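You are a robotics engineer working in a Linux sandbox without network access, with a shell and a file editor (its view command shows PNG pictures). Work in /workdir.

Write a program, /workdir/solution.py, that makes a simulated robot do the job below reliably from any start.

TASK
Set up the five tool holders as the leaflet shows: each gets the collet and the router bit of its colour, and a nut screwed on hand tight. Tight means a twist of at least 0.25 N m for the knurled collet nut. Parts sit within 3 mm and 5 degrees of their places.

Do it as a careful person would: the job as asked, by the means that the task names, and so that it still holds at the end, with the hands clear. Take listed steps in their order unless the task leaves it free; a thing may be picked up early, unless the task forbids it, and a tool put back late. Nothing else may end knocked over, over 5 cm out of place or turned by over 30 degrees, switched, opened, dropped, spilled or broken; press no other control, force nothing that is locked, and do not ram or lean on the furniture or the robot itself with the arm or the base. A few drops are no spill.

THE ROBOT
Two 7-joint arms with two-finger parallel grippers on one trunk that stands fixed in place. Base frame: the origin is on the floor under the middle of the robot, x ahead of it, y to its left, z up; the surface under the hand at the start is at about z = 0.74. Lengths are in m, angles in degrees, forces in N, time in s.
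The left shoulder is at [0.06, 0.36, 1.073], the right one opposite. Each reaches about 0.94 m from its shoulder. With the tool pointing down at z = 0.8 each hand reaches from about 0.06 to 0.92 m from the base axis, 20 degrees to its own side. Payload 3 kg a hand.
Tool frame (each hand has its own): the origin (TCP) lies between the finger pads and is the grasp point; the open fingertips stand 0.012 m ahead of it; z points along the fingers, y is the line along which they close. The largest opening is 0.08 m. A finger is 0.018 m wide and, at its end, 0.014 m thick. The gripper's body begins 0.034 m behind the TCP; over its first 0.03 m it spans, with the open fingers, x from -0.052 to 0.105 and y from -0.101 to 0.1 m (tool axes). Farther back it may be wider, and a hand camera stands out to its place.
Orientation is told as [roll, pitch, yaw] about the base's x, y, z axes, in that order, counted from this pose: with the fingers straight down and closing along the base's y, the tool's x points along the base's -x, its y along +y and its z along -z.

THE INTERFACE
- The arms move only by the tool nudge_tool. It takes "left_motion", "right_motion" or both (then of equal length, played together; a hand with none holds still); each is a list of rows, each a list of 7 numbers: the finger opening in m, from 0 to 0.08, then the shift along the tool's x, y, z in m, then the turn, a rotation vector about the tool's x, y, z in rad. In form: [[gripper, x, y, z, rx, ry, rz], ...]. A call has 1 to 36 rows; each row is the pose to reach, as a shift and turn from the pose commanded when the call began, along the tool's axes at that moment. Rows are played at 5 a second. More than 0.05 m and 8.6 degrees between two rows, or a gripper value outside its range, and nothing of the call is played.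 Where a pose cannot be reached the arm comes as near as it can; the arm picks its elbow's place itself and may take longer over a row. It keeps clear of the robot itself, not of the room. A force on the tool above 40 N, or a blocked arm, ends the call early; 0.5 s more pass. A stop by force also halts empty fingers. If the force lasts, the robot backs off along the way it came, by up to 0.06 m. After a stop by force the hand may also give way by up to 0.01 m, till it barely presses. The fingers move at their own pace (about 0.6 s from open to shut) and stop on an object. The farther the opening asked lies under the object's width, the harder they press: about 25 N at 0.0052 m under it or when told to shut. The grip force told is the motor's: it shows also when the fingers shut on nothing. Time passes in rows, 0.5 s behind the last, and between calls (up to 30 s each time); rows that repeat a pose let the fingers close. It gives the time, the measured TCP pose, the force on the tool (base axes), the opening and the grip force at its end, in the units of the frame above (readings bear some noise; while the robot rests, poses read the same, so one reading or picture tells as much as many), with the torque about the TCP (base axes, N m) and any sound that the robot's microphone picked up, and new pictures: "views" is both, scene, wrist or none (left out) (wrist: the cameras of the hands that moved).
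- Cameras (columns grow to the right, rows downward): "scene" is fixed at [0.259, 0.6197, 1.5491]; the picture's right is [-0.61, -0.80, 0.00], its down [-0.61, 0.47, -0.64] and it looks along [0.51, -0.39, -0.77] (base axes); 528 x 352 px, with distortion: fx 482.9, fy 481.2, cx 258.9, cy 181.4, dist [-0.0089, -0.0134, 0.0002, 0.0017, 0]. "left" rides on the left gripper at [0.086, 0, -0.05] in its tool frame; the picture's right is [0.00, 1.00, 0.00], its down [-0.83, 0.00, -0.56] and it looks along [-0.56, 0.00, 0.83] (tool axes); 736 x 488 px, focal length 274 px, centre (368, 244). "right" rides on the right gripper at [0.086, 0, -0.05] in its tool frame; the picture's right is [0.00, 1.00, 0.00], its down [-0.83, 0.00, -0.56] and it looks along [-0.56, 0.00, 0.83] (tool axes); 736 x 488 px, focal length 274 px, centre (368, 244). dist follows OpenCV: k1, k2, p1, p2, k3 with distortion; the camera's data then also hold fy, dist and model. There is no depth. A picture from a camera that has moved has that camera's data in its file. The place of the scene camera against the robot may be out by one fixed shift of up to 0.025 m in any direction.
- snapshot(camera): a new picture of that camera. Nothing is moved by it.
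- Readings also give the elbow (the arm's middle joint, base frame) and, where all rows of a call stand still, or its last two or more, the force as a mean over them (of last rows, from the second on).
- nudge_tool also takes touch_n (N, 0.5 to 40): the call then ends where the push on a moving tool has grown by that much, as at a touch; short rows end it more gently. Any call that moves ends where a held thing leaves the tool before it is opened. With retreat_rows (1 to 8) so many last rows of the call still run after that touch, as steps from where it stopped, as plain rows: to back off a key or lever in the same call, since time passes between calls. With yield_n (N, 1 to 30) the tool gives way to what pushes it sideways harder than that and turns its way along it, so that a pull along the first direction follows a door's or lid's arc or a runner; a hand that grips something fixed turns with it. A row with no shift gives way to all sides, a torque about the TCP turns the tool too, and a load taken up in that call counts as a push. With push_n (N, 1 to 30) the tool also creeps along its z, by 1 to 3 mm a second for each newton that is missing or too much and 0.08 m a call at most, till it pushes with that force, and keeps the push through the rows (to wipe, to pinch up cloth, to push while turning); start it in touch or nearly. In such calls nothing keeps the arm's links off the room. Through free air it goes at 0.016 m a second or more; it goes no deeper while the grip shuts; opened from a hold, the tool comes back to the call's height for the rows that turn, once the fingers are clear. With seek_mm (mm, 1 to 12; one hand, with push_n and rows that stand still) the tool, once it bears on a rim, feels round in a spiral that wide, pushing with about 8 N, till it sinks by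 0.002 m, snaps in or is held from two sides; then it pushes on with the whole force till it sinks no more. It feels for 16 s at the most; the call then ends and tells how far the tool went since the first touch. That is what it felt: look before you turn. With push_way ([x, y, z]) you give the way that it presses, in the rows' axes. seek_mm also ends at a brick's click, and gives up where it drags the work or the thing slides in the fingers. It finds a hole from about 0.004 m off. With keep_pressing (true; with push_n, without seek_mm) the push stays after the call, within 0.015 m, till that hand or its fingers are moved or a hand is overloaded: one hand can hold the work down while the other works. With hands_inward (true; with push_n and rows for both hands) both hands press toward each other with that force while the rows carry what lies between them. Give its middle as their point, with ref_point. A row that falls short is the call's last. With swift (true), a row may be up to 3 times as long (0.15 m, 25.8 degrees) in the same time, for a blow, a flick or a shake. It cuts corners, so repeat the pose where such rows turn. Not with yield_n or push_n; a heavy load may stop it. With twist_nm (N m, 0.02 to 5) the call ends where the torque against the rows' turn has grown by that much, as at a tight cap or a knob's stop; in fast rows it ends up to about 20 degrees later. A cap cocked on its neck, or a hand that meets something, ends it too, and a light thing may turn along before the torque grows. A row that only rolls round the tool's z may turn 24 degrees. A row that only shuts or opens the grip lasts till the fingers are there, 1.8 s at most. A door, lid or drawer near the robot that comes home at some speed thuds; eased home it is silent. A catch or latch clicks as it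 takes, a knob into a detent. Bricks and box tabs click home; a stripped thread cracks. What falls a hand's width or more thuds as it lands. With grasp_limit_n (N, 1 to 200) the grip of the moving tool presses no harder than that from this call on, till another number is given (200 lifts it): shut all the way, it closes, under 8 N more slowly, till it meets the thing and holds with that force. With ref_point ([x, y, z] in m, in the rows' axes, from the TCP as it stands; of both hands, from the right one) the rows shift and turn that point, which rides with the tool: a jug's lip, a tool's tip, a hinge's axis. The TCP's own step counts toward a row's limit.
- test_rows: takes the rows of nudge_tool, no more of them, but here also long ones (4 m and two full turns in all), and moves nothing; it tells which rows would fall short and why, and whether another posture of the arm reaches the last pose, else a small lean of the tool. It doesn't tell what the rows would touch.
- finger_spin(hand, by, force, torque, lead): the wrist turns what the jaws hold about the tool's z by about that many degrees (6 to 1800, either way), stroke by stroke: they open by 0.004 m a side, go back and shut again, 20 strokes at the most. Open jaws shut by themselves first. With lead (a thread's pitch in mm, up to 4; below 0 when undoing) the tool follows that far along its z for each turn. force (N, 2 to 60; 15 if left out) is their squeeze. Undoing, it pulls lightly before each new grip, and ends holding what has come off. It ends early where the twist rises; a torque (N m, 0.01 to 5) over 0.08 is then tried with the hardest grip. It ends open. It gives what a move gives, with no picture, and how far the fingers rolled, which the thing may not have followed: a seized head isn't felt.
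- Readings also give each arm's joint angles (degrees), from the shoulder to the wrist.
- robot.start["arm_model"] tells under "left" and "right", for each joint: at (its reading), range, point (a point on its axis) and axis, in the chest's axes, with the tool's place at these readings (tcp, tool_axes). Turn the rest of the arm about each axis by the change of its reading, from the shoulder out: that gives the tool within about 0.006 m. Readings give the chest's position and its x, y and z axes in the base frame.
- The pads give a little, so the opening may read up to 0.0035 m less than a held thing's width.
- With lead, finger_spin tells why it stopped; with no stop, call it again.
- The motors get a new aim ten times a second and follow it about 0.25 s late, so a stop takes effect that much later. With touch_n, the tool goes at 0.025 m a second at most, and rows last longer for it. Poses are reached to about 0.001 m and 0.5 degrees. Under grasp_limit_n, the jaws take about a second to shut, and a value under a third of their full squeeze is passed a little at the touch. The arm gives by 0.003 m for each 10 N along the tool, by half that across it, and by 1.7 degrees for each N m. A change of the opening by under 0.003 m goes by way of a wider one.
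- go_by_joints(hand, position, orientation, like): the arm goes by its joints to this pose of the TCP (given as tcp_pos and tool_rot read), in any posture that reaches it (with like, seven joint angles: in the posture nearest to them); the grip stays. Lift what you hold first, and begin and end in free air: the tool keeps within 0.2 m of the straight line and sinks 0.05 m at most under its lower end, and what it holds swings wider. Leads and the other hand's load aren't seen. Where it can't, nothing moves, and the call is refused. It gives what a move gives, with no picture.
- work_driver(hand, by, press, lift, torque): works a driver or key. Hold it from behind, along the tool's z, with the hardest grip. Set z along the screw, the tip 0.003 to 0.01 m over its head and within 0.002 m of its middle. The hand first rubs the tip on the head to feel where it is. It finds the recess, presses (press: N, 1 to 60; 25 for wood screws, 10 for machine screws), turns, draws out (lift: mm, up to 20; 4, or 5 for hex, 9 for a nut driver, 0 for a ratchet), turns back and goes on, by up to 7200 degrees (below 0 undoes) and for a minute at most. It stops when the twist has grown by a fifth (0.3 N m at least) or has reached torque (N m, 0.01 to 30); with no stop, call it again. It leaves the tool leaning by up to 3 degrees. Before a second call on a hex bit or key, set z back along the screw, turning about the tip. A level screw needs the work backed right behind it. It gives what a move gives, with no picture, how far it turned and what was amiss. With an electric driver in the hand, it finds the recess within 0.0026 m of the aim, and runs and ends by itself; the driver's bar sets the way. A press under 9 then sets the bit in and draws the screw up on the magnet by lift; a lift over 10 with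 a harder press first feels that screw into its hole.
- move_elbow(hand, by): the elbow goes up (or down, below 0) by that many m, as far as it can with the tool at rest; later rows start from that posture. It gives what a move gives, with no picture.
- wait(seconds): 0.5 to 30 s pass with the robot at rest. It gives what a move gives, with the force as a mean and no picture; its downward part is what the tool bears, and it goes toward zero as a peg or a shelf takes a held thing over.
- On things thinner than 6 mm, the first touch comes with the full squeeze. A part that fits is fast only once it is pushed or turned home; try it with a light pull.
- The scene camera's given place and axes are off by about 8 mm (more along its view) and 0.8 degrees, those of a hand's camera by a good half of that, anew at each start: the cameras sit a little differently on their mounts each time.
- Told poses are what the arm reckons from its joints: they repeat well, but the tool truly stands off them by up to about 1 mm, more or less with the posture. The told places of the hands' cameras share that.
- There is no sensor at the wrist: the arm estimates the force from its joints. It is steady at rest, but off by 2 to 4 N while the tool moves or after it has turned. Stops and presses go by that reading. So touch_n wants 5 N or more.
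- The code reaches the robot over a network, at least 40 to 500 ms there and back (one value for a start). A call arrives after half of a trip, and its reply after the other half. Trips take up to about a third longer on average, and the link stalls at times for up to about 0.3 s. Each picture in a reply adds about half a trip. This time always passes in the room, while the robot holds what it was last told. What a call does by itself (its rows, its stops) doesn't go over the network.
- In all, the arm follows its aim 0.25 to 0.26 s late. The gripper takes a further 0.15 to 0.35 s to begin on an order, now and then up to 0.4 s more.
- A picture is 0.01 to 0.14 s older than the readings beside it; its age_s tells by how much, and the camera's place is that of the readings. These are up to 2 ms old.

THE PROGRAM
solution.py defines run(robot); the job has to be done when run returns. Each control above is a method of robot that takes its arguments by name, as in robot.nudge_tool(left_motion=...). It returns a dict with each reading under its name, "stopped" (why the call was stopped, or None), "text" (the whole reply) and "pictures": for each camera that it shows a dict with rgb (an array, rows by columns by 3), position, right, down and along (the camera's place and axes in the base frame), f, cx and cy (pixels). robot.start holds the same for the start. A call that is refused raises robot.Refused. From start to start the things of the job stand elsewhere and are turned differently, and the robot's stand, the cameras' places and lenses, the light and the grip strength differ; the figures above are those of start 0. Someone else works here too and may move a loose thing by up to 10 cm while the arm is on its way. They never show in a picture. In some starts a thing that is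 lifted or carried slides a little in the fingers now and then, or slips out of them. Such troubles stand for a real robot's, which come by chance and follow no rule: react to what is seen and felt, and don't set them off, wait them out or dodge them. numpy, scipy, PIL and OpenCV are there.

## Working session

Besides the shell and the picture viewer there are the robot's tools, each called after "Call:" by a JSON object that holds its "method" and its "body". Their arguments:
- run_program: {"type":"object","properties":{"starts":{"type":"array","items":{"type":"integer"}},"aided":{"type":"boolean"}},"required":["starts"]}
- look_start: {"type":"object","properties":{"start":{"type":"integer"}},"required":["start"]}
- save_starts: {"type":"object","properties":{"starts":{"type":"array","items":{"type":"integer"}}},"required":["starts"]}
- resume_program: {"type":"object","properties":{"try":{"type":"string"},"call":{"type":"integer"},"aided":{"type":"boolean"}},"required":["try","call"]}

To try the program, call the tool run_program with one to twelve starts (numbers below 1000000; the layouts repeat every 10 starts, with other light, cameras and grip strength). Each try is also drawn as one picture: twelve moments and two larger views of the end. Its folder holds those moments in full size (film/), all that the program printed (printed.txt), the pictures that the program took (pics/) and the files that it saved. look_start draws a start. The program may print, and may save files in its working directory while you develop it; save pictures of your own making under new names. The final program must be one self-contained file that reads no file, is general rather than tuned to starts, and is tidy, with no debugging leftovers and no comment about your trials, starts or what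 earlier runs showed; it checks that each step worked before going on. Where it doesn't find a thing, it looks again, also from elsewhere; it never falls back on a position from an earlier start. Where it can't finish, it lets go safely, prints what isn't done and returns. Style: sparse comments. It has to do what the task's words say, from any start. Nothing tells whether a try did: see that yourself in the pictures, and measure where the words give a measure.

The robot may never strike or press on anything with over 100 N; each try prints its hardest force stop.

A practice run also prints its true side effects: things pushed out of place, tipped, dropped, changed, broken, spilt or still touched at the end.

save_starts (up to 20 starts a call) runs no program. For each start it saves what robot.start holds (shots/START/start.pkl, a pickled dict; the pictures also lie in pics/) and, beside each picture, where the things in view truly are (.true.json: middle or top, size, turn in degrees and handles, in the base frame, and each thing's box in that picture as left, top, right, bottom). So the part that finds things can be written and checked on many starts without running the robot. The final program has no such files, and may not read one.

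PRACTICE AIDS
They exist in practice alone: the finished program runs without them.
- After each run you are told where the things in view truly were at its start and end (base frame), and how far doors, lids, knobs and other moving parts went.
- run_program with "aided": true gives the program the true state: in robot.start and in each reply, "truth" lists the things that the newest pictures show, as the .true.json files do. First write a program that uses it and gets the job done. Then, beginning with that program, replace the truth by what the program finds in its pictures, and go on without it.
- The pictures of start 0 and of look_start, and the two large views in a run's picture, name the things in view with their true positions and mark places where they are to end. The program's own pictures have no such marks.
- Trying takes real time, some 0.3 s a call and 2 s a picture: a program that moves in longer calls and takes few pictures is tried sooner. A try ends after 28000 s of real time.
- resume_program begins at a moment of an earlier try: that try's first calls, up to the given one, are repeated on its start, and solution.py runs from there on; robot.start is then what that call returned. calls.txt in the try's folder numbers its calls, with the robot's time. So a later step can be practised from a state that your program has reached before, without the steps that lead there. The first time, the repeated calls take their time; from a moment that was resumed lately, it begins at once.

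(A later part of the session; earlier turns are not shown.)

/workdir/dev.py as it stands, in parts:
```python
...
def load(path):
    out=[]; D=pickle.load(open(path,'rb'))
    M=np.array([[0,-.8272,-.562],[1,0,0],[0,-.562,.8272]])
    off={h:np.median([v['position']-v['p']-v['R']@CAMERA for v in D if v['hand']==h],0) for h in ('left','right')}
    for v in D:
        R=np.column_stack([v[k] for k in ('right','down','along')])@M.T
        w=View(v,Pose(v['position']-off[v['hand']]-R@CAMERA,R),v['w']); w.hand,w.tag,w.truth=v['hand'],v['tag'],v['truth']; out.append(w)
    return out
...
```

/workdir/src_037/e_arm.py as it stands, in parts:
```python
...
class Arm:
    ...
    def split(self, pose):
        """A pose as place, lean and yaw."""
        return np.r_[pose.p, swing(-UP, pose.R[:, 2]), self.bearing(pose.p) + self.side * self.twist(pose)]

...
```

```bash
cd /workdir && sed -n 1250,1560p solution.py; echo ------; cat tail.py; cat runs/037_start40/pics/010_left.json
```

```text
    def examine(self, part):
        """Close views from all round tell just how a part lies."""
        point, views = part.at(part.head), []
        arm = self.nearest_arm(point)
        arm.grip = OPEN
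        for twist in (80, 0, -90, -175):
            R = hand_frame(arm.bearing(point) + twist * arm.side)
            arm.travel(Pose(point + 0.09 * UP - 0.02 * R[:, 0], R), self.solids())
            views.append(arm.look())
        self.world.refit(part, views)

    def make_sure(self, part):
        """A part that does not simply stand upright gets a closer look before a grasp is planned."""
        if part.tilt() > 1 or not part.is_like(part.resting(0)):
            self.examine(part)
        self.use(None)

    def confirm(self, arm, part):
        """Whether a part is where it is thought to be; in doubt, the hand looks again from elsewhere."""
        before = copy(part)
        if self.world.shows(part, [arm.look()]):
            return True
        self.examine(part)
        return part.is_like(before)

    def pick(self, part, move):
        """Takes hold of a part after a last look at it; tells its pose in the hand."""
        arm, before = self.use(move.arm), part.at(part.head)
        arm.grip = OPEN
        arm.travel(shifted(move.pick, -0.06 * move.pick.R[:, 2]), self.solids())
        if not self.confirm(arm, part):
            return None
        pose = shifted(move.pick, part.at(part.head) - before)
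        self.use(arm).grip = move.grasp.opening
        arm.travel(pose, self.solids())
        if arm.feel(pose):
            if arm.pose.p[2] > pose.p[2] + 0.004:
                self.refused.append((arm, move.pick, 0.3))
                raise Trouble(f'the hand met something on its way to the {part}')
            arm.move(shifted(arm.pose, 0.001 * UP))
        held = move.grasp.held
        in_hand = held.posed(held.centre + (pose.p - arm.pose.p) @ pose.R * [1, 0, 1], held.axis)
        arm.set_grip(0)
        if not 0.45 * move.grasp.width < arm.width < move.grasp.opening - 0.005:
            raise Trouble(f'the {part} was missed')
        arm.held_width = arm.width
        self.world.parts.remove(part)
        return in_hand

    def carry(self, move, in_hand):
        """Brings a part above its goal; tells the hand's pose for the part in its place."""
        arm, load = move.arm, in_hand.cloud()
        pose = Pose(move.goal.centre - move.place.R @ in_hand.centre, move.place.R)
        if in_hand.kind == 'bit':  # it may slide far down in the fingers
            load = np.vstack([load, load - 0.022 * in_hand.axis])
        arm.carry(pose, self.world, load)
        return pose

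    def insert(self, arm, pose, part, gap):
        """Lowers a part into its place, feeling for the way in if it lands on a rim."""
        def is_in():
            return arm.pose.p[2] - pose.p[2] < ENTERED[part.kind]

        above = arm.pose
        for aside in (0, 0.004, -0.004):
            aside = aside * unit(cross(pose.R[:, 1], UP))
            if aside.any():
                arm.move(shifted(arm.pose, 0.005 * UP), shifted(above, aside))
            if not arm.feel(shifted(pose, gap * UP + aside)):
                return
            if not is_in():
                arm.feel(shifted(pose, gap * UP + aside), 12)
            if not is_in():
                arm.stay(2, push_n=10, seek_mm=8, push_way=(-arm.pose.R[2]).tolist())
            if is_in():
                return
        raise Trouble(f'the {part} did not go in')

    def put(self, move, in_hand):
        arm, part, pose = move.arm, move.goal, self.carry(move, in_hand)
        self.insert(arm, pose, part, max(0, move.place.p[2] - pose.p[2]) - 0.003)
        arm.set_grip(move.grasp.opening)
        self.world.parts.append(part)
        arm.travel(shifted(pose, -0.07 * pose.R[:, 2]), self.solids())
        arm.set_grip(OPEN)
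        self.confirm(arm, part)

    def transfer(self, part, move):
        """A part that cannot be put in its place goes back where it came from."""
        if in_hand := self.pick(part, move):
            try:
                self.put(move, in_hand)
            except Trouble:
                if move.arm.held_width:
                    self.refused.append((move.arm, move.place, 0.15))
                    self.put(move._replace(place=move.pick, goal=part), in_hand)
                raise

    def run_down(self, arm, nut, strokes):
        """The bit bars a grip from above, so the shut fingertips roll the nut down its thread from the side."""
        R = hand_frame(0, -np.radians(20) * Y)

        def at(gap, along):
            return Pose(np.r_[nut.centre[:2], RIM + 0.006] + (-nut.radius - gap, along, 0) - R @ FINGER_EDGE, R)

        arm.travel(at(0.03, 0), self.solids())
        arm.set_grip(0)
        for _ in range(strokes):
            arm.move(at(0.006, arm.pose.p[1] - nut.centre[1]), at(0.006, -0.02), at(0.001, -0.02))
            stroke = [arm.pose] * 3 + arm.between(arm.pose, shifted(arm.pose, 0.046 * Y), 0.005)
            if arm.play(stroke, push_n=8, push_way=(X @ arm.pose.R).tolist(), touch_n=20):
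                break
        arm.move(shifted(arm.pose, -0.02 * X))

    def tighten(self, arm, nut):
        """Turns the nut in a pinch from the side until the fingers slip over its corners; tells whether they do."""
        middle = np.r_[nut.centre[:2], RIM + 0.005]
        pinch = Pose(middle - 0.012 * X, hand_frame(0, -np.radians(45) * Y))
        clear, points = shifted(pinch, -0.04 * pinch.R[:, 2]), hand_cloud(ROUND_NUT, 0.002)[0]

        def turned(pose, by):
            return Pose(middle + about(UP, by) @ (pose.p - middle), about(UP, by) @ pose.R)

        def room(way):
            for by in way * np.arange(6, 15, 0.5):
                pose = turned(pinch, by + way / 2)
                if distance_to(self.solids(nut), pose.p + points @ pose.R.T).min() < 0.0012:
                    break
            return by

        first, last, slips = room(1), room(-1), 0
        arm.set_grip(ROUND_NUT)
        arm.travel(clear, self.solids())
        arm.move(clear)
        if not arm.feel(pinch):
            for _ in range(7):
                arm.move(turned(pinch, first))
                arm.set_grip(0)
                widths, twist = [arm.width], 0
                while len(widths) < 4 and abs(arm.width - 2 * nut.radius) < 0.004:
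                    arm.play([turned(arm.pose, (last - first) * i / 9) for i in (1, 2, 3)], touch_n=20)
                    widths.append(arm.width)
                    twist = max(twist, (arm.torque + cross(arm.pose.p - middle, arm.force))[2])
                arm.set_grip(ROUND_NUT)
                slips = slips + 1 if np.ptp(widths) > SLIP and twist > TIGHT else 0
                if slips == 3:
                    break
            arm.move(pinch)
        arm.move(clear)
        return slips == 3

    def screw(self, holder):
        for strokes in (17, 5, 10):
            if holder in self.tight or not (nut := self.world.fitted('nut', holder)):
                return
            with self.recovering():
                arm = self.nearest_arm(nut.centre)
                self.run_down(arm, nut, strokes)
                if self.tighten(arm, nut):
                    self.tight.append(holder)

    def let_go(self):
        for arm in self.arms:
            if arm.error(arm.home) > 0.01:
                with suppress(Trouble):
                    if arm.held_width:
                        arm.feel(Pose(np.r_[arm.pose.p[:2], TABLE + 0.014], arm.pose.R))
                with suppress(Trouble):
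                    arm.set_grip(min(OPEN, max(arm.grip, arm.width + 0.01)))
                    arm.play([arm.within_reach(shifted(arm.pose, z * UP)) for z in np.arange(0.01, 0.07, 0.01)])

    @contextmanager
    def recovering(self):
        """After any trouble the hands let go and the table is looked over anew."""
        try:
            yield
        except Trouble:
            for _ in range(2):
                self.let_go()
                with suppress(Trouble):
                    return self.survey()

    def planner(self, part=None):
        return Planner(self.arms, self.solids(part), self.refused)

    @cached_property
    def nut_planner(self):
        """Plans plain moves for the time when all other holders are set up."""
        solids = [s for s in self.solids() if s.kind not in SEATS]
        solids += [seat_of(kind, holder) for kind in ('bit', 'nut') for holder in self.world.holders]
        return Planner(self.arms, solids, self.refused, PLAIN)

    def nut_costs(self, nut, holders):
        moves = [self.nut_planner.cheapest_move(nut, seat_of('nut', holder)) for holder in holders]
        return np.array([move.cost if move else 3 * PLAIN for move in moves])

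    def stage_nuts(self):
        """Nuts that the bits would put out of reach are brought nearer beforehand."""
        holders = self.world.holders

        def awkward(nut):
            farther = nut.posed(nut.centre + 0.02 * np.sign(nut.centre - holders[2].centre) * X, nut.axis)
            return any(self.nut_costs(case, holders).min() > PLAIN for case in (nut, farther))

        def handy(nut):
            return nut.tilt() < 1 and self.nut_costs(nut, holders).min() < PLAIN / 2

        for _ in range(8):
            with self.recovering():
                self.use(None)
                for nut in self.world.loose('nut'):
                    if awkward(nut):
                        self.make_sure(nut)
                        if move := self.planner(nut).relay(nut, holders[2], self.world.mat, handy):
                            self.transfer(nut, move)
                            break
                else:
                    return

    def part_for(self, kind, holder):
        parts = [p for p in self.world.loose(kind) if p.colour in ('black', holder.colour)]
        if len(parts) > 1:
            holders = [h for h in self.world.holders if self.world.next_for(h) == kind]
            costs = [self.nut_costs(p, holders) + [np.linalg.norm(p.centre - h.centre) for h in holders] for p in parts]
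            parts = [parts[i] for i, j in zip(*linear_sum_assignment(costs)) if holders[j] is holder]
        return parts[0] if parts else None

    def push(self, arm, start, end):
        self.refused.append((arm, start, 0.2))
        self.use(arm).set_grip(0)
        arm.travel(start, self.solids())
        if arm.feel(start, 10) and arm.error(start) > 0.004:
            raise Trouble('the hand met something on its way down')
        if arm.feel(shifted(end, max(0, arm.pose.p[2] - start.p[2] + 0.001) * UP), 12):
            arm.move(shifted(arm.pose, 0.004 * unit(start.p - end.p)))

    def dislodge(self, part, holder):
        """Clears the neighbours away from a part that cannot be grasped, or else pushes it into the open."""
        def gap(other):
            return np.linalg.norm(other.centre - part.centre)

        for other in sorted(self.world.loose('nut') + self.world.loose('collet'), key=gap):
            if 0 < gap(other) < 0.12:
                self.make_sure(other)
                if move := self.planner(other).relay(other, holder, self.world.mat, lambda rest: gap(rest) > 0.15):
                    self.transfer(other, move)
                    return True
        if stroke := self.planner(part).shove(part, self.world.mat):
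            self.push(*stroke)
            self.survey()
        return bool(stroke)

    def fit(self, kind, holder):
        """Moves a part to its seat, or at least to where it can be taken better; tells whether there was a way."""
        if not (part := self.part_for(kind, holder)):
            return False
        self.make_sure(part)
        if part.holder:
            return True
        planner, seat, mat = self.planner(part), seat_of(kind, holder), self.world.mat
        move = (planner.move(part, seat) or planner.relay(part, holder, mat, lambda rest: planner.move(rest, seat))
                or planner.relay(part, holder, mat, bool) or planner.fish_out(part, holder, mat))
        if not move:
            return self.dislodge(part, holder)
        self.transfer(part, move)
        return True

    def fit_all(self, kind):
        for again in range(2):
            holders = [h for h in self.world.holders if self.world.next_for(h) == kind]
            if holders and again:
                with self.recovering():
                    self.survey()
            for holder in holders:
                for _ in range(6):
                    with self.recovering():
                        if self.world.fitted(kind, holder) or not self.fit(kind, holder):
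                            break
                self.screw(holder)

    def work(self):
        self.first_survey()
        if not self.world.is_complete():
            with self.recovering():
                self.survey()
        self.fit_all('collet')
        self.stage_nuts()
        for kind in ('bit', *SEATS, *SEATS):  # a part that was hemmed in may have come free since
            self.fit_all(kind)
        for holder in self.world.holders:
            self.screw(holder)

    def run(self):
        try:
            self.work()
            self.use(None)
        except Trouble as trouble:
            print('Stopped:', trouble)
            self.let_go()
        for holder in self.world.holders if self.world else ():
            if kind := self.world.next_for(holder):
                print(f'Not done: the {holder} has no {kind}.')
            elif holder not in self.tight:
                print(f'Not done: the nut of the {holder} is not tight.')


def run(robot):
    Job(robot).run()
------


# ---- practice-only tracing ----
import pickle, time, functools, traceback, warnings; warnings.filterwarnings("ignore","Gimbal")
np.set_printoptions(precision=4, suppress=True, linewidth=200)
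LOG=open('log.txt','w'); T0=time.time(); VIEWS=[]; STATE={'n':0,'clock':0,'truth':[]}
def note(*a): print(*a,file=LOG,flush=True)
def extra(r): return [l[:90] for l in r['text'].split('\n') if not l.startswith(('left_','right_','chest','clock','left joints','right joints','picture','views','stops so far'))]
def brief(a):
    if isinstance(a,Part): return f'<{a} {a.centre} t{a.tilt():.0f} h{np.degrees(np.arctan2(a.axis[1],a.axis[0])):.0f}>'
    if isinstance(a,Pose): return f'{a.p}{Rotation.from_matrix(a.R@hand_frame()).as_euler("xyz",True).round()}'
    if isinstance(a,Move): return f'Move({a.cost:.1f} {a.arm.name} g{brief(a.grasp.pose)} o{a.grasp.opening} pick{brief(a.pick)} place{brief(a.place)} {brief(a.goal)})'
    if isinstance(a,dict): return str([(k.colour,v[0].centre[:2].round(2).tolist(),bool(v[1])) for k,v in a.items()])
    if isinstance(a,Arm): return a.name
    if isinstance(a,(list,tuple)): return '['+', '.join(brief(x) for x in a[:4])+']'
    if isinstance(a,(View,Votes)): return 'v'
    if isinstance(a,float): return f'{a:.4g}'
    return str(a)[:80]
def trace(cls,*names,args=True):
    for name in names:
        if not hasattr(cls,name): continue
        def make(f,name=name):
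            def g(self,*a,**k):
                t=time.time()
                note(f'> {name}',*(map(brief,a) if args else ()),f'[call {STATE["n"]} clock {STATE["clock"]} real {t-T0:.0f}]')
                try: r=f(self,*a,**k)
                except Trouble as e: note(f'! {name} TROUBLE {e}'); raise
                if r is not None: note(f'< {name}',brief(r),f'{time.time()-t:.0f}s')
                return r
            return g
        setattr(cls,name,make(getattr(cls,name)))
def true_near(part):
    c=[t for t in STATE['truth'] if t['name'].endswith(part.kind)]
    if not c: return ''
    t=min(c,key=lambda t:np.linalg.norm(t['centre']-part.centre)); return f"err {((part.centre-t['centre'])*1e3).round(1)} t{t['tilt']} y{t['yaw']}"
_shows=World.shows
def shows(self,part,views,*a,**k):
    b=part.centre.copy(); r=_shows(self,part,views,*a,**k)
    if len(views)<5 or not r: note('  shows',r,brief(part),'moved',((part.centre-b)*1e3).round(1),'q',STATE.get('q'),true_near(part),'view',len(VIEWS)-1)
    return r
World.shows=shows
_q=Fit.quality
def quality(self,p): STATE['q']=q=round(float(_q(self,p)),2); return q
Fit.quality=quality
_update=World.update
def update(self,*a):
    old=list(self.parts); _update(self,*a)
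    note('  found',*[brief(p) for p in self.parts if p not in old and (old or p.tilt()>1)],'missing',[(c,self.missing(c)) for c in (*HUES,'black') if self.missing(c)])
World.update=update
_look=Arm.look
def look(self):
    v=_look(self); VIEWS.append(dict(v.picture,rgb=None,p=v.pose.p,R=v.pose.R,w=v.opening,hand=self.name,truth=STATE['truth'],call=STATE['n'])); return v
Arm.look=look
trace(Job,'survey','examine','fit','let_go','run_down','tighten','dislodge','inspect','stage_nuts','share_nuts'); trace(Job,'pick','carry','put',args=False); trace(Planner,'move','relay','shove',args=False)
class Spy:
    def __init__(s,robot): s.robot=robot; s.start=robot.start; s.Refused=robot.Refused
    def __getattr__(s,name):
        def f(**k):
            k=HOOK(s.robot,name,k)
            try: r=getattr(s.robot,name)(**k)
            except s.Refused as e: note('   REFUSED',name,str(e)[:200]); raise
            STATE['n']+=1; STATE['clock']=r.get('clock',STATE['clock'])
            if r.get('pictures'): STATE['truth']=r.get('truth') or []
            h=k.get('hand') or ('left' if 'left_motion' in k else 'right'); o={a:b for a,b in k.items() if a in('touch_n','seek_mm','twist_nm','push_n')}
            if name=='test_rows':
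                if 'short' in r['text'] or STATE.setdefault('tr',STATE['n'])==STATE['n']: note('    test',h[0],r['text'][-260:].replace('\n',' | '))
            elif h+'_tcp_pos' in r: note('   ' if o or r['stopped'] else '    .',STATE['n'],h[0],o or '',r[h+'_tcp_pos'],r[h+'_tool_rot'],'w',r[h+'_width'],'F',r[h+'_force'],*(['T',r[h+'_wrist_torque']] if o else ['q',np.round(r[h+'_joint angles']).astype(int)]),*(['STOPPED'] if r['stopped'] else []),*([] if 'views' in k else extra(r)))
            return r
        return f
def HOOK(robot,name,k): return k
def save(job,name='state.pkl',views=VIEWS):
    pickle.dump(dict(views=views,cal={a.name:(a.mount,a.white) for a in job.arms},world=job.world and {k:[dict(vars(x),cls=type(x).__name__,holder=getattr(getattr(x,'holder',None),'colour',None)) for x in v] if isinstance(v,list) and k in('holders','rack','others','parts') else vars(v) if k=='mat' else v for k,v in vars(job.world).items()}),open(name,'wb'))
def restore(job,path):
    d=pickle.load(open(path,'rb'))
    for a in job.arms: a.mount,a.white=d['cal'][a.name]
    w=job.world=World.__new__(World)
    def mk(x):
        c={'Part':Part}.get(x.pop('cls','Box'),Box); o=c.__new__(c); vars(o).update(x); return o
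    for k,v in d['world'].items(): setattr(w,k,[mk(x) for x in v] if k in('holders','rack','others','parts') else mk(v) if k=='mat' else v)
    for p in w.parts: p.holder=next((h for h in w.holders if h.colour==p.holder),None)
    for h in w.holders: h.holder=h
    return d
_fit=Job.fit
def fit(self,*a): save(self,f'state{STATE["n"]}.pkl',[]); return _fit(self,*a)
Job.fit=fit
def main(job): job.run()
def run(robot):
    job=Job(Spy(robot))
    try: main(job)
    except Exception: note(traceback.format_exc()); raise
    finally: note('END real',round(time.time()-T0),'clock',STATE['clock'],'calls',STATE['n']); save(job)
{"position": [0.5502, 0.3012, 1.0706], "right": [0.0027, 1.0, 0.0004], "down": [0.9452, -0.0027, 0.3266], "along": [0.3266, -0.0005, -0.9452], "f": 274.0, "cx": 368.0, "cy": 244.0, "age_s": 0.031}
```

View /workdir/runs/037_start41/film.png

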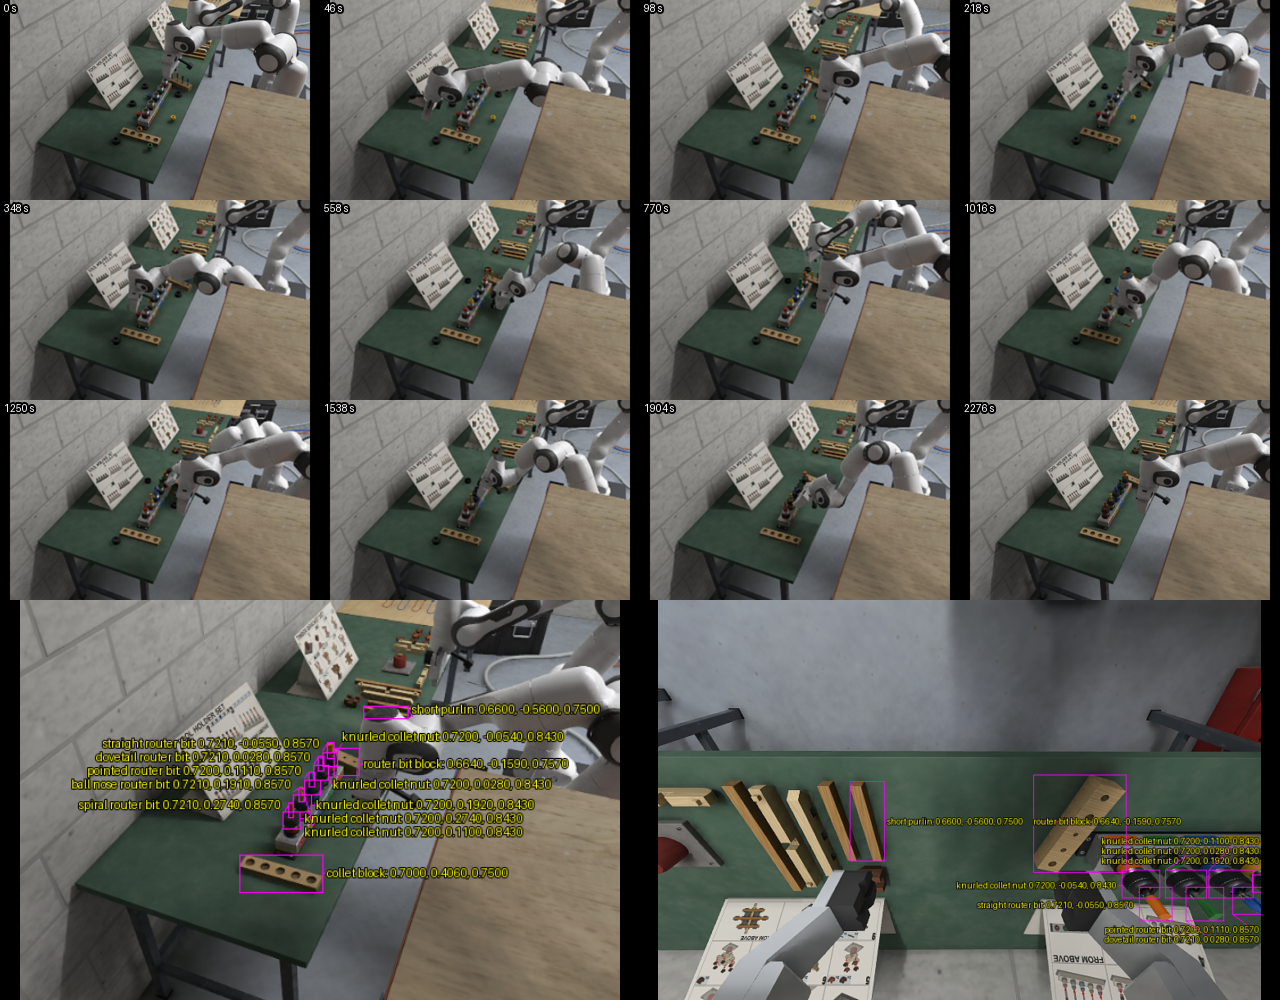

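```bash
cd /workdir && cat > post037.py <<'E'
import json,glob,os,numpy as np
for s in range(40,50):
    d=f'runs/037_start{s}'
    calls={int(l.split()[0]):(float(l.split()[1]),l.split()[3]) for l in open(d+'/calls.txt')}
    pics={}
    for f in sorted(glob.glob(d+'/pics/*.json')):
        n,h=os.path.basename(f)[:-5].split('_'); 
        if int(n): pics[int(n)]=(h,json.load(open(f)))
    ns=sorted(pics)
    firsts=[n for n in ns if pics[n][0]=='left' and abs(pics[n][1]['along'][0]-0.3266)<0.02 and abs(pics[n][1]['along'][1])<0.03 and pics[n][1]['position'][2]>1.05]
    print('== start',s,'surveys begin at pictures',firsts)
    for f in firsts[1:]:
        prev=[n for n in ns if n<f][-6:]
        print('  survey',f,'previous pictures',[(n,pics[n][0][0],np.round(pics[n][1]['position'],2).tolist()) for n in prev])
        print('     calls',' '.join(f"{n}:{calls[n][1][0]}{calls[n][0]-calls[n-1][0]:.1f}" for n in range(prev[-1]-2,f) if n in calls))
E
python post037.py
```

```text
== start 40 surveys begin at pictures [10, 306]
  survey 306 previous pictures [(243, 'l', [0.64, 0.11, 1.0]), (252, 'l', [0.54, -0.06, 0.93]), (263, 'l', [0.64, 0.18, 1.0]), (273, 'l', [0.64, -0.06, 0.9]), (286, 'l', [0.61, 0.26, 0.97]), (295, 'l', [0.62, -0.05, 0.92])]
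     calls 293:n1.1 294:n3.5 295:n1.1 296:n3.3 297:n1.1 298:n1.3 299:n4.4 300:n1.1 301:n2.3 302:n1.2 303:n2.6 304:n1.1 305:n1.1
== start 41 surveys begin at pictures [10, 209, 418]
  survey 209 previous pictures [(148, 'l', [0.63, 0.14, 0.96]), (157, 'l', [0.49, 0.23, 0.89]), (167, 'l', [0.64, 0.21, 0.97]), (176, 'l', [0.7, 0.24, 0.89]), (187, 'l', [0.63, 0.28, 0.97]), (196, 'r', [0.78, -0.13, 0.83])]
     calls 194:n3.2 195:g1.6 196:n1.7 197:n0.8 198:n2.0 199:n0.7 200:n2.4 201:n0.8 202:n2.4 203:n0.7 204:n3.0 205:n0.8 206:n3.3 207:n0.7 208:n2.8
  survey 418 previous pictures [(383, 'r', [0.62, 0.11, 0.95]), (390, 'l', [0.69, 0.13, 1.03]), (392, 'l', [0.66, 0.21, 1.02]), (395, 'l', [0.74, 0.26, 1.03]), (397, 'l', [0.79, 0.18, 1.02]), (405, 'l', [0.62, -0.07, 0.92])]
     calls 403:n3.1 404:n0.8 405:n2.8 406:n0.8 407:n3.8 408:n0.8 409:n1.8 410:n0.7 411:n2.0 412:n0.8 413:n5.0 414:n3.2 415:g1.5 416:n13.5 417:n0.8
== start 42 surveys begin at pictures [10]
== start 43 surveys begin at pictures [10]
== start 44 surveys begin at pictures [10]
== start 45 surveys begin at pictures [11, 144]
  survey 144 previous pictures [(116, 'l', [0.64, 0.16, 0.97]), (125, 'l', [0.8, 0.26, 0.83]), (129, 'l', [0.81, 0.12, 0.91]), (131, 'l', [0.75, 0.2, 0.91]), (133, 'l', [0.85, 0.25, 0.91]), (136, 'l', [0.93, 0.17, 0.91])]
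     calls 134:n0.9 135:n5.2 136:n3.3 137:g1.6 138:n1.9 139:n0.8 140:n2.9 141:n1.7 142:n2.5 143:n0.9
== start 46 surveys begin at pictures [11, 350]
  survey 350 previous pictures [(325, 'r', [0.63, 0.09, 0.96]), (334, 'r', [0.55, -0.34, 0.88]), (336, 'r', [0.62, -0.27, 0.89]), (338, 'r', [0.57, -0.34, 0.89]), (341, 'r', [0.64, -0.4, 0.89]), (343, 'r', [0.7, -0.34, 0.89])]
     calls 341:n3.4 342:n0.8 343:n2.9 344:n0.8 345:n0.8 346:n4.3 347:n0.8 348:n1.9 349:n0.8
== start 47 surveys begin at pictures [10, 91, 197, 350]
  survey 91 previous pictures [(55, 'r', [0.75, -0.65, 1.05]), (57, 'r', [0.68, -0.23, 1.05]), (60, 'r', [0.86, -0.08, 1.08]), (63, 'r', [0.88, -0.28, 1.08]), (67, 'r', [0.88, -0.57, 1.08]), (78, 'r', [0.52, -0.04, 0.89])]
     calls 76:n3.7 77:n1.1 78:n3.8 79:n1.0 80:n2.2 81:n1.1 82:n4.5 83:n1.1 84:n2.3 85:n1.2 86:n1.7 87:n1.1 88:n5.6 89:n3.5 90:g1.8
  survey 197 previous pictures [(150, 'l', [0.54, 0.04, 0.91]), (152, 'l', [0.63, 0.06, 0.91]), (155, 'l', [0.65, -0.02, 0.91]), (165, 'r', [0.52, -0.04, 0.89]), (177, 'r', [0.63, -0.27, 0.97]), (186, 'r', [0.51, 0.07, 0.89])]
     calls 184:n1.1 185:n2.5 186:n1.1 187:n3.0 188:n1.2 189:n2.9 190:n1.1 191:n1.2 192:n3.6 193:n1.1 194:n3.7 195:n1.1 196:n3.4
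  survey 350 previous pictures [(305, 'r', [0.66, -0.11, 0.99]), (307, 'r', [0.74, -0.15, 0.99]), (309, 'r', [0.78, -0.07, 0.98]), (318, 'l', [0.73, 0.15, 0.87]), (328, 'l', [0.63, 0.04, 0.95]), (338, 'r', [0.88, -0.07, 0.89])]
     calls 336:n3.4 337:n1.2 338:n4.5 339:n1.1 340:n2.4 341:n1.1 342:n1.1 343:n2.5 344:n1.2 345:n5.5 346:n3.5 347:g2.0 348:t11.9 349:t0.4
== start 48 surveys begin at pictures [10, 243, 312]
  survey 243 previous pictures [(195, 'l', [0.66, 0.19, 0.99]), (197, 'l', [0.74, 0.24, 0.99]), (199, 'l', [0.79, 0.16, 0.99]), (209, 'l', [0.78, 0.21, 0.84]), (221, 'l', [0.48, 0.0, 0.85]), (231, 'l', [0.88, 0.01, 0.9])]
     calls 229:n0.9 230:n2.1 231:n1.0 232:n2.5 233:n0.9 234:n2.6 235:n0.9 236:n0.9 237:n3.2 238:n0.8 239:n3.4 240:n0.9 241:n3.0 242:n0.8
  survey 312 previous pictures [(282, 'r', [0.75, -0.61, 1.05]), (284, 'r', [0.68, -0.2, 1.05]), (286, 'r', [0.86, -0.04, 1.08]), (288, 'r', [0.88, -0.24, 1.08]), (291, 'r', [0.88, -0.54, 1.08]), (300, 'r', [0.88, -0.16, 0.89])]
     calls 298:n0.9 299:n3.3 300:n0.9 301:n3.2 302:n0.9 303:n3.0 304:n0.8 305:n0.9 306:n4.2 307:n0.8 308:n2.0 309:n0.9 310:n2.1 311:n0.9
== start 49 surveys begin at pictures [11, 96, 872]
  survey 96 previous pictures [(67, 'r', [0.88, -0.57, 1.08]), (78, 'l', [0.77, 0.37, 0.87]), (80, 'l', [0.85, 0.3, 0.92]), (83, 'l', [0.78, 0.37, 0.92]), (85, 'l', [0.86, 0.44, 0.92]), (88, 'l', [0.95, 0.37, 0.92])]
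     calls 86:n0.8 87:n2.8 88:n0.8 89:n0.9 90:n4.0 91:n0.8 92:n1.8 93:n0.8 94:n2.2 95:n0.8
  survey 872 previous pictures [(623, 'l', [0.53, 0.19, 0.88]), (634, 'l', [0.64, 0.25, 0.98]), (707, 'l', [0.52, 0.29, 0.88]), (718, 'l', [0.64, 0.33, 0.98]), (787, 'l', [0.52, 0.38, 0.88]), (798, 'l', [0.64, 0.34, 0.98])]
     calls 796:n1.8 797:n0.8 798:n1.9 799:n1.1 800:n1.2 801:n1.2 802:n2.9 803:n1.2 804:n1.4 805:n1.8 806:n5.0 807:n1.2 808:g0.8 809:n1.6 810:n0.8 811:n2.0 812:n0.8 813:n2.5 814:n0.8 815:n2.5 816:n0.7 817:n0.8 818:n3.1 819:n0.7 820:n3.3 821:n0.8 822:n2.8 823:n0.8 824:n0.8 825:n4.0 826:n0.8 827:n1.9 828:n0.7 829:n2.1 830:n0.8 831:n5.1 832:n3.2 833:g1.7 834:n1.6 835:n0.8 836:n2.0 837:n0.8 838:n0.8 839:n2.4 840:n0.8 841:n2.4 842:n0.8 843:n3.0 844:n0.8 845:n3.3 846:n0.8 847:n2.8 848:n0.8 849:n3.9 850:n0.7 851:n2.4 852:n1.5 853:n0.8 854:n2.1 855:n0.8 856:n5.1 857:n3.2 858:g1.5 859:n19.7 860:n0.8 861:n1.6 862:n1.2 863:n2.0 864:n0.8 865:n0.7 866:n2.0 867:n2.5 868:n0.7 869:n3.4 870:n1.2 871:n1.7
```

```bash
cd /workdir && for f in runs/03[1-6]_start*/log.txt; do awk -v f=$f '/^> /{ctx=$0} /STOPPED/ && !/touch/ {print f " | " substr(ctx,1,70) " | " substr($0,1,260)} /above 40|over 40|40 N/ {print f " || " substr(ctx,1,70) " | " substr($0,1,330)}' $f; done | grep -v "left the tool\|no longer\|slipped" | head -40; grep -rh "stops so far" runs/*/printed.txt runs/*/log.txt 2>/dev/null | sort | uniq -c | sort -rn | head -5 | cut -c1-300
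```

```text
runs/031_start31/log.txt || > run_down left <black nut [0.7201 0.2732 0.848 ] t0 h0> 17 [call 728  |     758 l {'push_n': 8, 'touch_n': 20} [0.6827, 0.2711, 0.8528] [0.0, -19.4, 0.0] w 0.0016 F [-0.8, 2.8, 1.4] T [-0.06, -0.2, -0.13] STOPPED stopped in row 9 (left hand): the force on the tool passed its limit at 40 N (the readings
runs/031_start35/log.txt || > run_down left <black nut [0.721  0.3728 0.848 ] t0 h0> 17 [call 712  |     740 l {'push_n': 8, 'touch_n': 20} [0.6834, 0.3705, 0.8518] [0.0, -19.9, -0.1] w 0.0 F [1.2, -0.2, -0.6] T [0.09, 0.0, -0.07] STOPPED stopped in row 9 (left hand): the force on the tool passed its limit at 40 N (the readings
runs/034_start37/log.txt || > shove [call 527 clock 1328.0 real 1544] |     531 r {'touch_n': 7} [0.671, -0.1847, 0.7947] [-0.2, -30.1, 0.3] w 0.0 F [1.9, -0.6, 1.1] T [0.17, 0.27, 0.25] STOPPED stopped in row 8 (right hand): the force on the tool passed its limit at 40 N (the reading
runs/034_start37/log.txt | > shove [call 527 clock 1328.0 real 1544] |     532 r  [0.6737, -0.1863, 0.7961] [-0.2, -30.2, 0.3] w 0.0 F [-0.3, -1.3, 3.3] q [ 35  40 -23 122 -28  -9  49] STOPPED stopped in row 1 (right hand): the force on the tool passed its limit at 40 N (the reading
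runs/034_start37/log.txt || > shove [call 527 clock 1328.0 real 1544] |     532 r  [0.6737, -0.1863, 0.7961] [-0.2, -30.2, 0.3] w 0.0 F [-0.3, -1.3, 3.3] q [ 35  40 -23 122 -28  -9  49] STOPPED stopped in row 1 (right hand): the force on the tool passed its limit at 40 N (the reading
runs/034_start37/log.txt || > shove [call 527 clock 1328.0 real 1544] | ! dislodge TROUBLE stopped in row 1 (right hand): the force on the tool passed its limit at 40 N (the readings are from after the stop); the commanded pose is now the measured one
runs/034_start37/log.txt || > shove [call 527 clock 1328.0 real 1544] | ! fit TROUBLE stopped in row 1 (right hand): the force on the tool passed its limit at 40 N (the readings are from after the stop); the commanded pose is now the measured one
runs/034_start37/log.txt | > let_go [call 532 clock 1371.1 real 1567] |     533 r  [0.6721, -0.1852, 0.795] [-0.1, -30.2, 0.3] w 0.0101 F [0.4, 0.9, 1.5] q [ 36  40 -23 122 -28  -9  50] STOPPED stopped in row 1 (right hand): the force on the tool passed its limit at 40 N (the reading
runs/034_start37/log.txt || > let_go [call 532 clock 1371.1 real 1567] |     533 r  [0.6721, -0.1852, 0.795] [-0.1, -30.2, 0.3] w 0.0101 F [0.4, 0.9, 1.5] q [ 36  40 -23 122 -28  -9  50] STOPPED stopped in row 1 (right hand): the force on the tool passed its limit at 40 N (the reading
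runs/034_start38/log.txt | > survey [call 955 clock 2432.8 real 2669] |     956 r  [0.6731, -0.1393, 0.7936] [-0.1, -44.8, 0.1] w 0.014 F [-2.1, -3.1, 4.4] q [ -26   53   48  114 -130   40  115] STOPPED stopped in row 2 (right hand): the force on the tool passed its limit at 40 N (the reading
runs/034_start38/log.txt || > survey [call 955 clock 2432.8 real 2669] |     956 r  [0.6731, -0.1393, 0.7936] [-0.1, -44.8, 0.1] w 0.014 F [-2.1, -3.1, 4.4] q [ -26   53   48  114 -130   40  115] STOPPED stopped in row 2 (right hand): the force on the tool passed its limit at 40 N (the reading
runs/034_start38/log.txt || > survey [call 955 clock 2432.8 real 2669] | ! survey TROUBLE stopped in row 2 (right hand): the force on the tool passed its limit at 40 N (the readings are from after the stop); the commanded pose is now the measured one
runs/034_start38/log.txt || > survey [call 955 clock 2432.8 real 2669] | ! dislodge TROUBLE stopped in row 2 (right hand): the force on the tool passed its limit at 40 N (the readings are from after the stop); the commanded pose is now the measured one
runs/034_start38/log.txt || > survey [call 955 clock 2432.8 real 2669] | ! fit TROUBLE stopped in row 2 (right hand): the force on the tool passed its limit at 40 N (the readings are from after the stop); the commanded pose is now the measured one
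runs/034_start38/log.txt || > shove [call 1025 clock 2591.4 real 2796] |     1029 r {'touch_n': 7} [0.6711, -0.0353, 0.7817] [0.0, -30.4, 0.2] w 0.0 F [0.0, 1.5, 0.8] T [-0.09, 0.21, -0.03] STOPPED stopped in row 12 (right hand): the force on the tool passed its limit at 40 N (the readin
runs/034_start38/log.txt || > shove [call 1210 clock 3043.8 real 3084] |     1214 r {'touch_n': 7} [0.6704, -0.035, 0.791] [0.2, -45.0, -0.2] w 0.0 F [0.4, -1.9, -0.2] T [0.11, 0.02, 0.23] STOPPED stopped in row 9 (right hand): the force on the tool passed its limit at 40 N (the reading
      1 right to [ 0.7357 -0.1223  0.8217] at [ 0.7356 -0.1223  0.8217] [0.0, -15.1, 69.8] w 0.0302 F [0.8 0.  1.3] T [0.08 0.25 0.09] 0.0 101.5 ['stops so far: 4, the hardest at 44 N']
      1 right to [ 0.735 -0.122  0.95 ] at [ 0.7356 -0.1223  0.9496] [0.0, -15.1, 69.8] w 0.0302 F [-0.3 -0.7  0.5] T [0.02 0.06 0.16] 0.1 87.6 ['stops so far: 4, the hardest at 44 N']
      1 right to [ 0.735 -0.122  0.95 ] at [ 0.7339 -0.1218  0.9498] [0.0, -15.1, 69.8] w 0.0302 F [-0.4 -2.6 -0.3] T [ 0.31  0.02 -0.05] 0.1 103.2 ['stops so far: 4, the hardest at 44 N']
      1 right to [ 0.735 -0.122  0.882] at [ 0.7352 -0.1224  0.8819] [0.0, -15.1, 69.8] w 0.0131 F [-0.3  1.2 -1.5] T [-0.25  0.03  0.07] 24.9 95.7 ['stops so far: 4, the hardest at 44 N']
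      1 right to [ 0.735 -0.122  0.862] at [ 0.7353 -0.1216  0.8625] [-0.1, -15.1, 69.9] w 0.0302 F [-1.3  0.  -0.6] T [-0.07  0.02 -0.01] 0.0 88.9 ['stops so far: 4, the hardest at 44 N']
```

```bash
cd /workdir && cat > post037.py <<'E'
import json,glob,os,numpy as np
for s in range(40,50):
    d=f'runs/037_start{s}'
    calls={int(l.split()[0]):(float(l.split()[1]),l.split()[3]) for l in open(d+'/calls.txt')}
    calls[0]=(0,'s')
    moving=[0]+[n for n in sorted(calls) if n and calls[n][1]!='test_rows']
    pics={}
    for f in sorted(glob.glob(d+'/pics/*.json')):
        n,h=os.path.basename(f)[:-5].split('_')
        if int(n): pics[moving[int(n)]]=(h,json.load(open(f)),n)
    ns=sorted(pics)
    show=lambda a,b:' '.join(f"{n}:{calls[n][1][0]}{calls[n][0]-calls[n-1][0]:.1f}"+('*' if n in pics else '') for n in range(a,b) if n in calls)
    firsts=[n for n in ns if pics[n][0]=='left' and abs(pics[n][1]['along'][0]-0.3266)<0.03 and abs(pics[n][1]['along'][1])<0.03 and pics[n][1]['position'][2]>1.05]
    print('== start',s,'surveys begin at calls',firsts)
    for f in firsts[1:]:
        prev=[n for n in ns if n<f][-2:]
        print('  survey',f,[(n,pics[n][2],pics[n][0][0],np.round(pics[n][1]['position'],2).tolist()) for n in prev])
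        print('     ',show(max(prev[-1]-1,f-22),f+1))
    if s in (40,42,43,47):
        ends=ns[1:]+[max(calls)]
        for a,b in zip(ns,ends):
            if b-a>30: print('  screw',a,b,b-a,' '.join(f"{calls[n][0]-calls[n-1][0]:.1f}" for n in range(a+1,b)))
E
python post037.py
```

```text
Traceback (most recent call last):
  File "/workdir/post037.py", line 10, in <module>
    if int(n): pics[moving[int(n)]]=(h,json.load(open(f)),n)
                    ~~~~~~^^^^^^^^
IndexError: list index out of range
```

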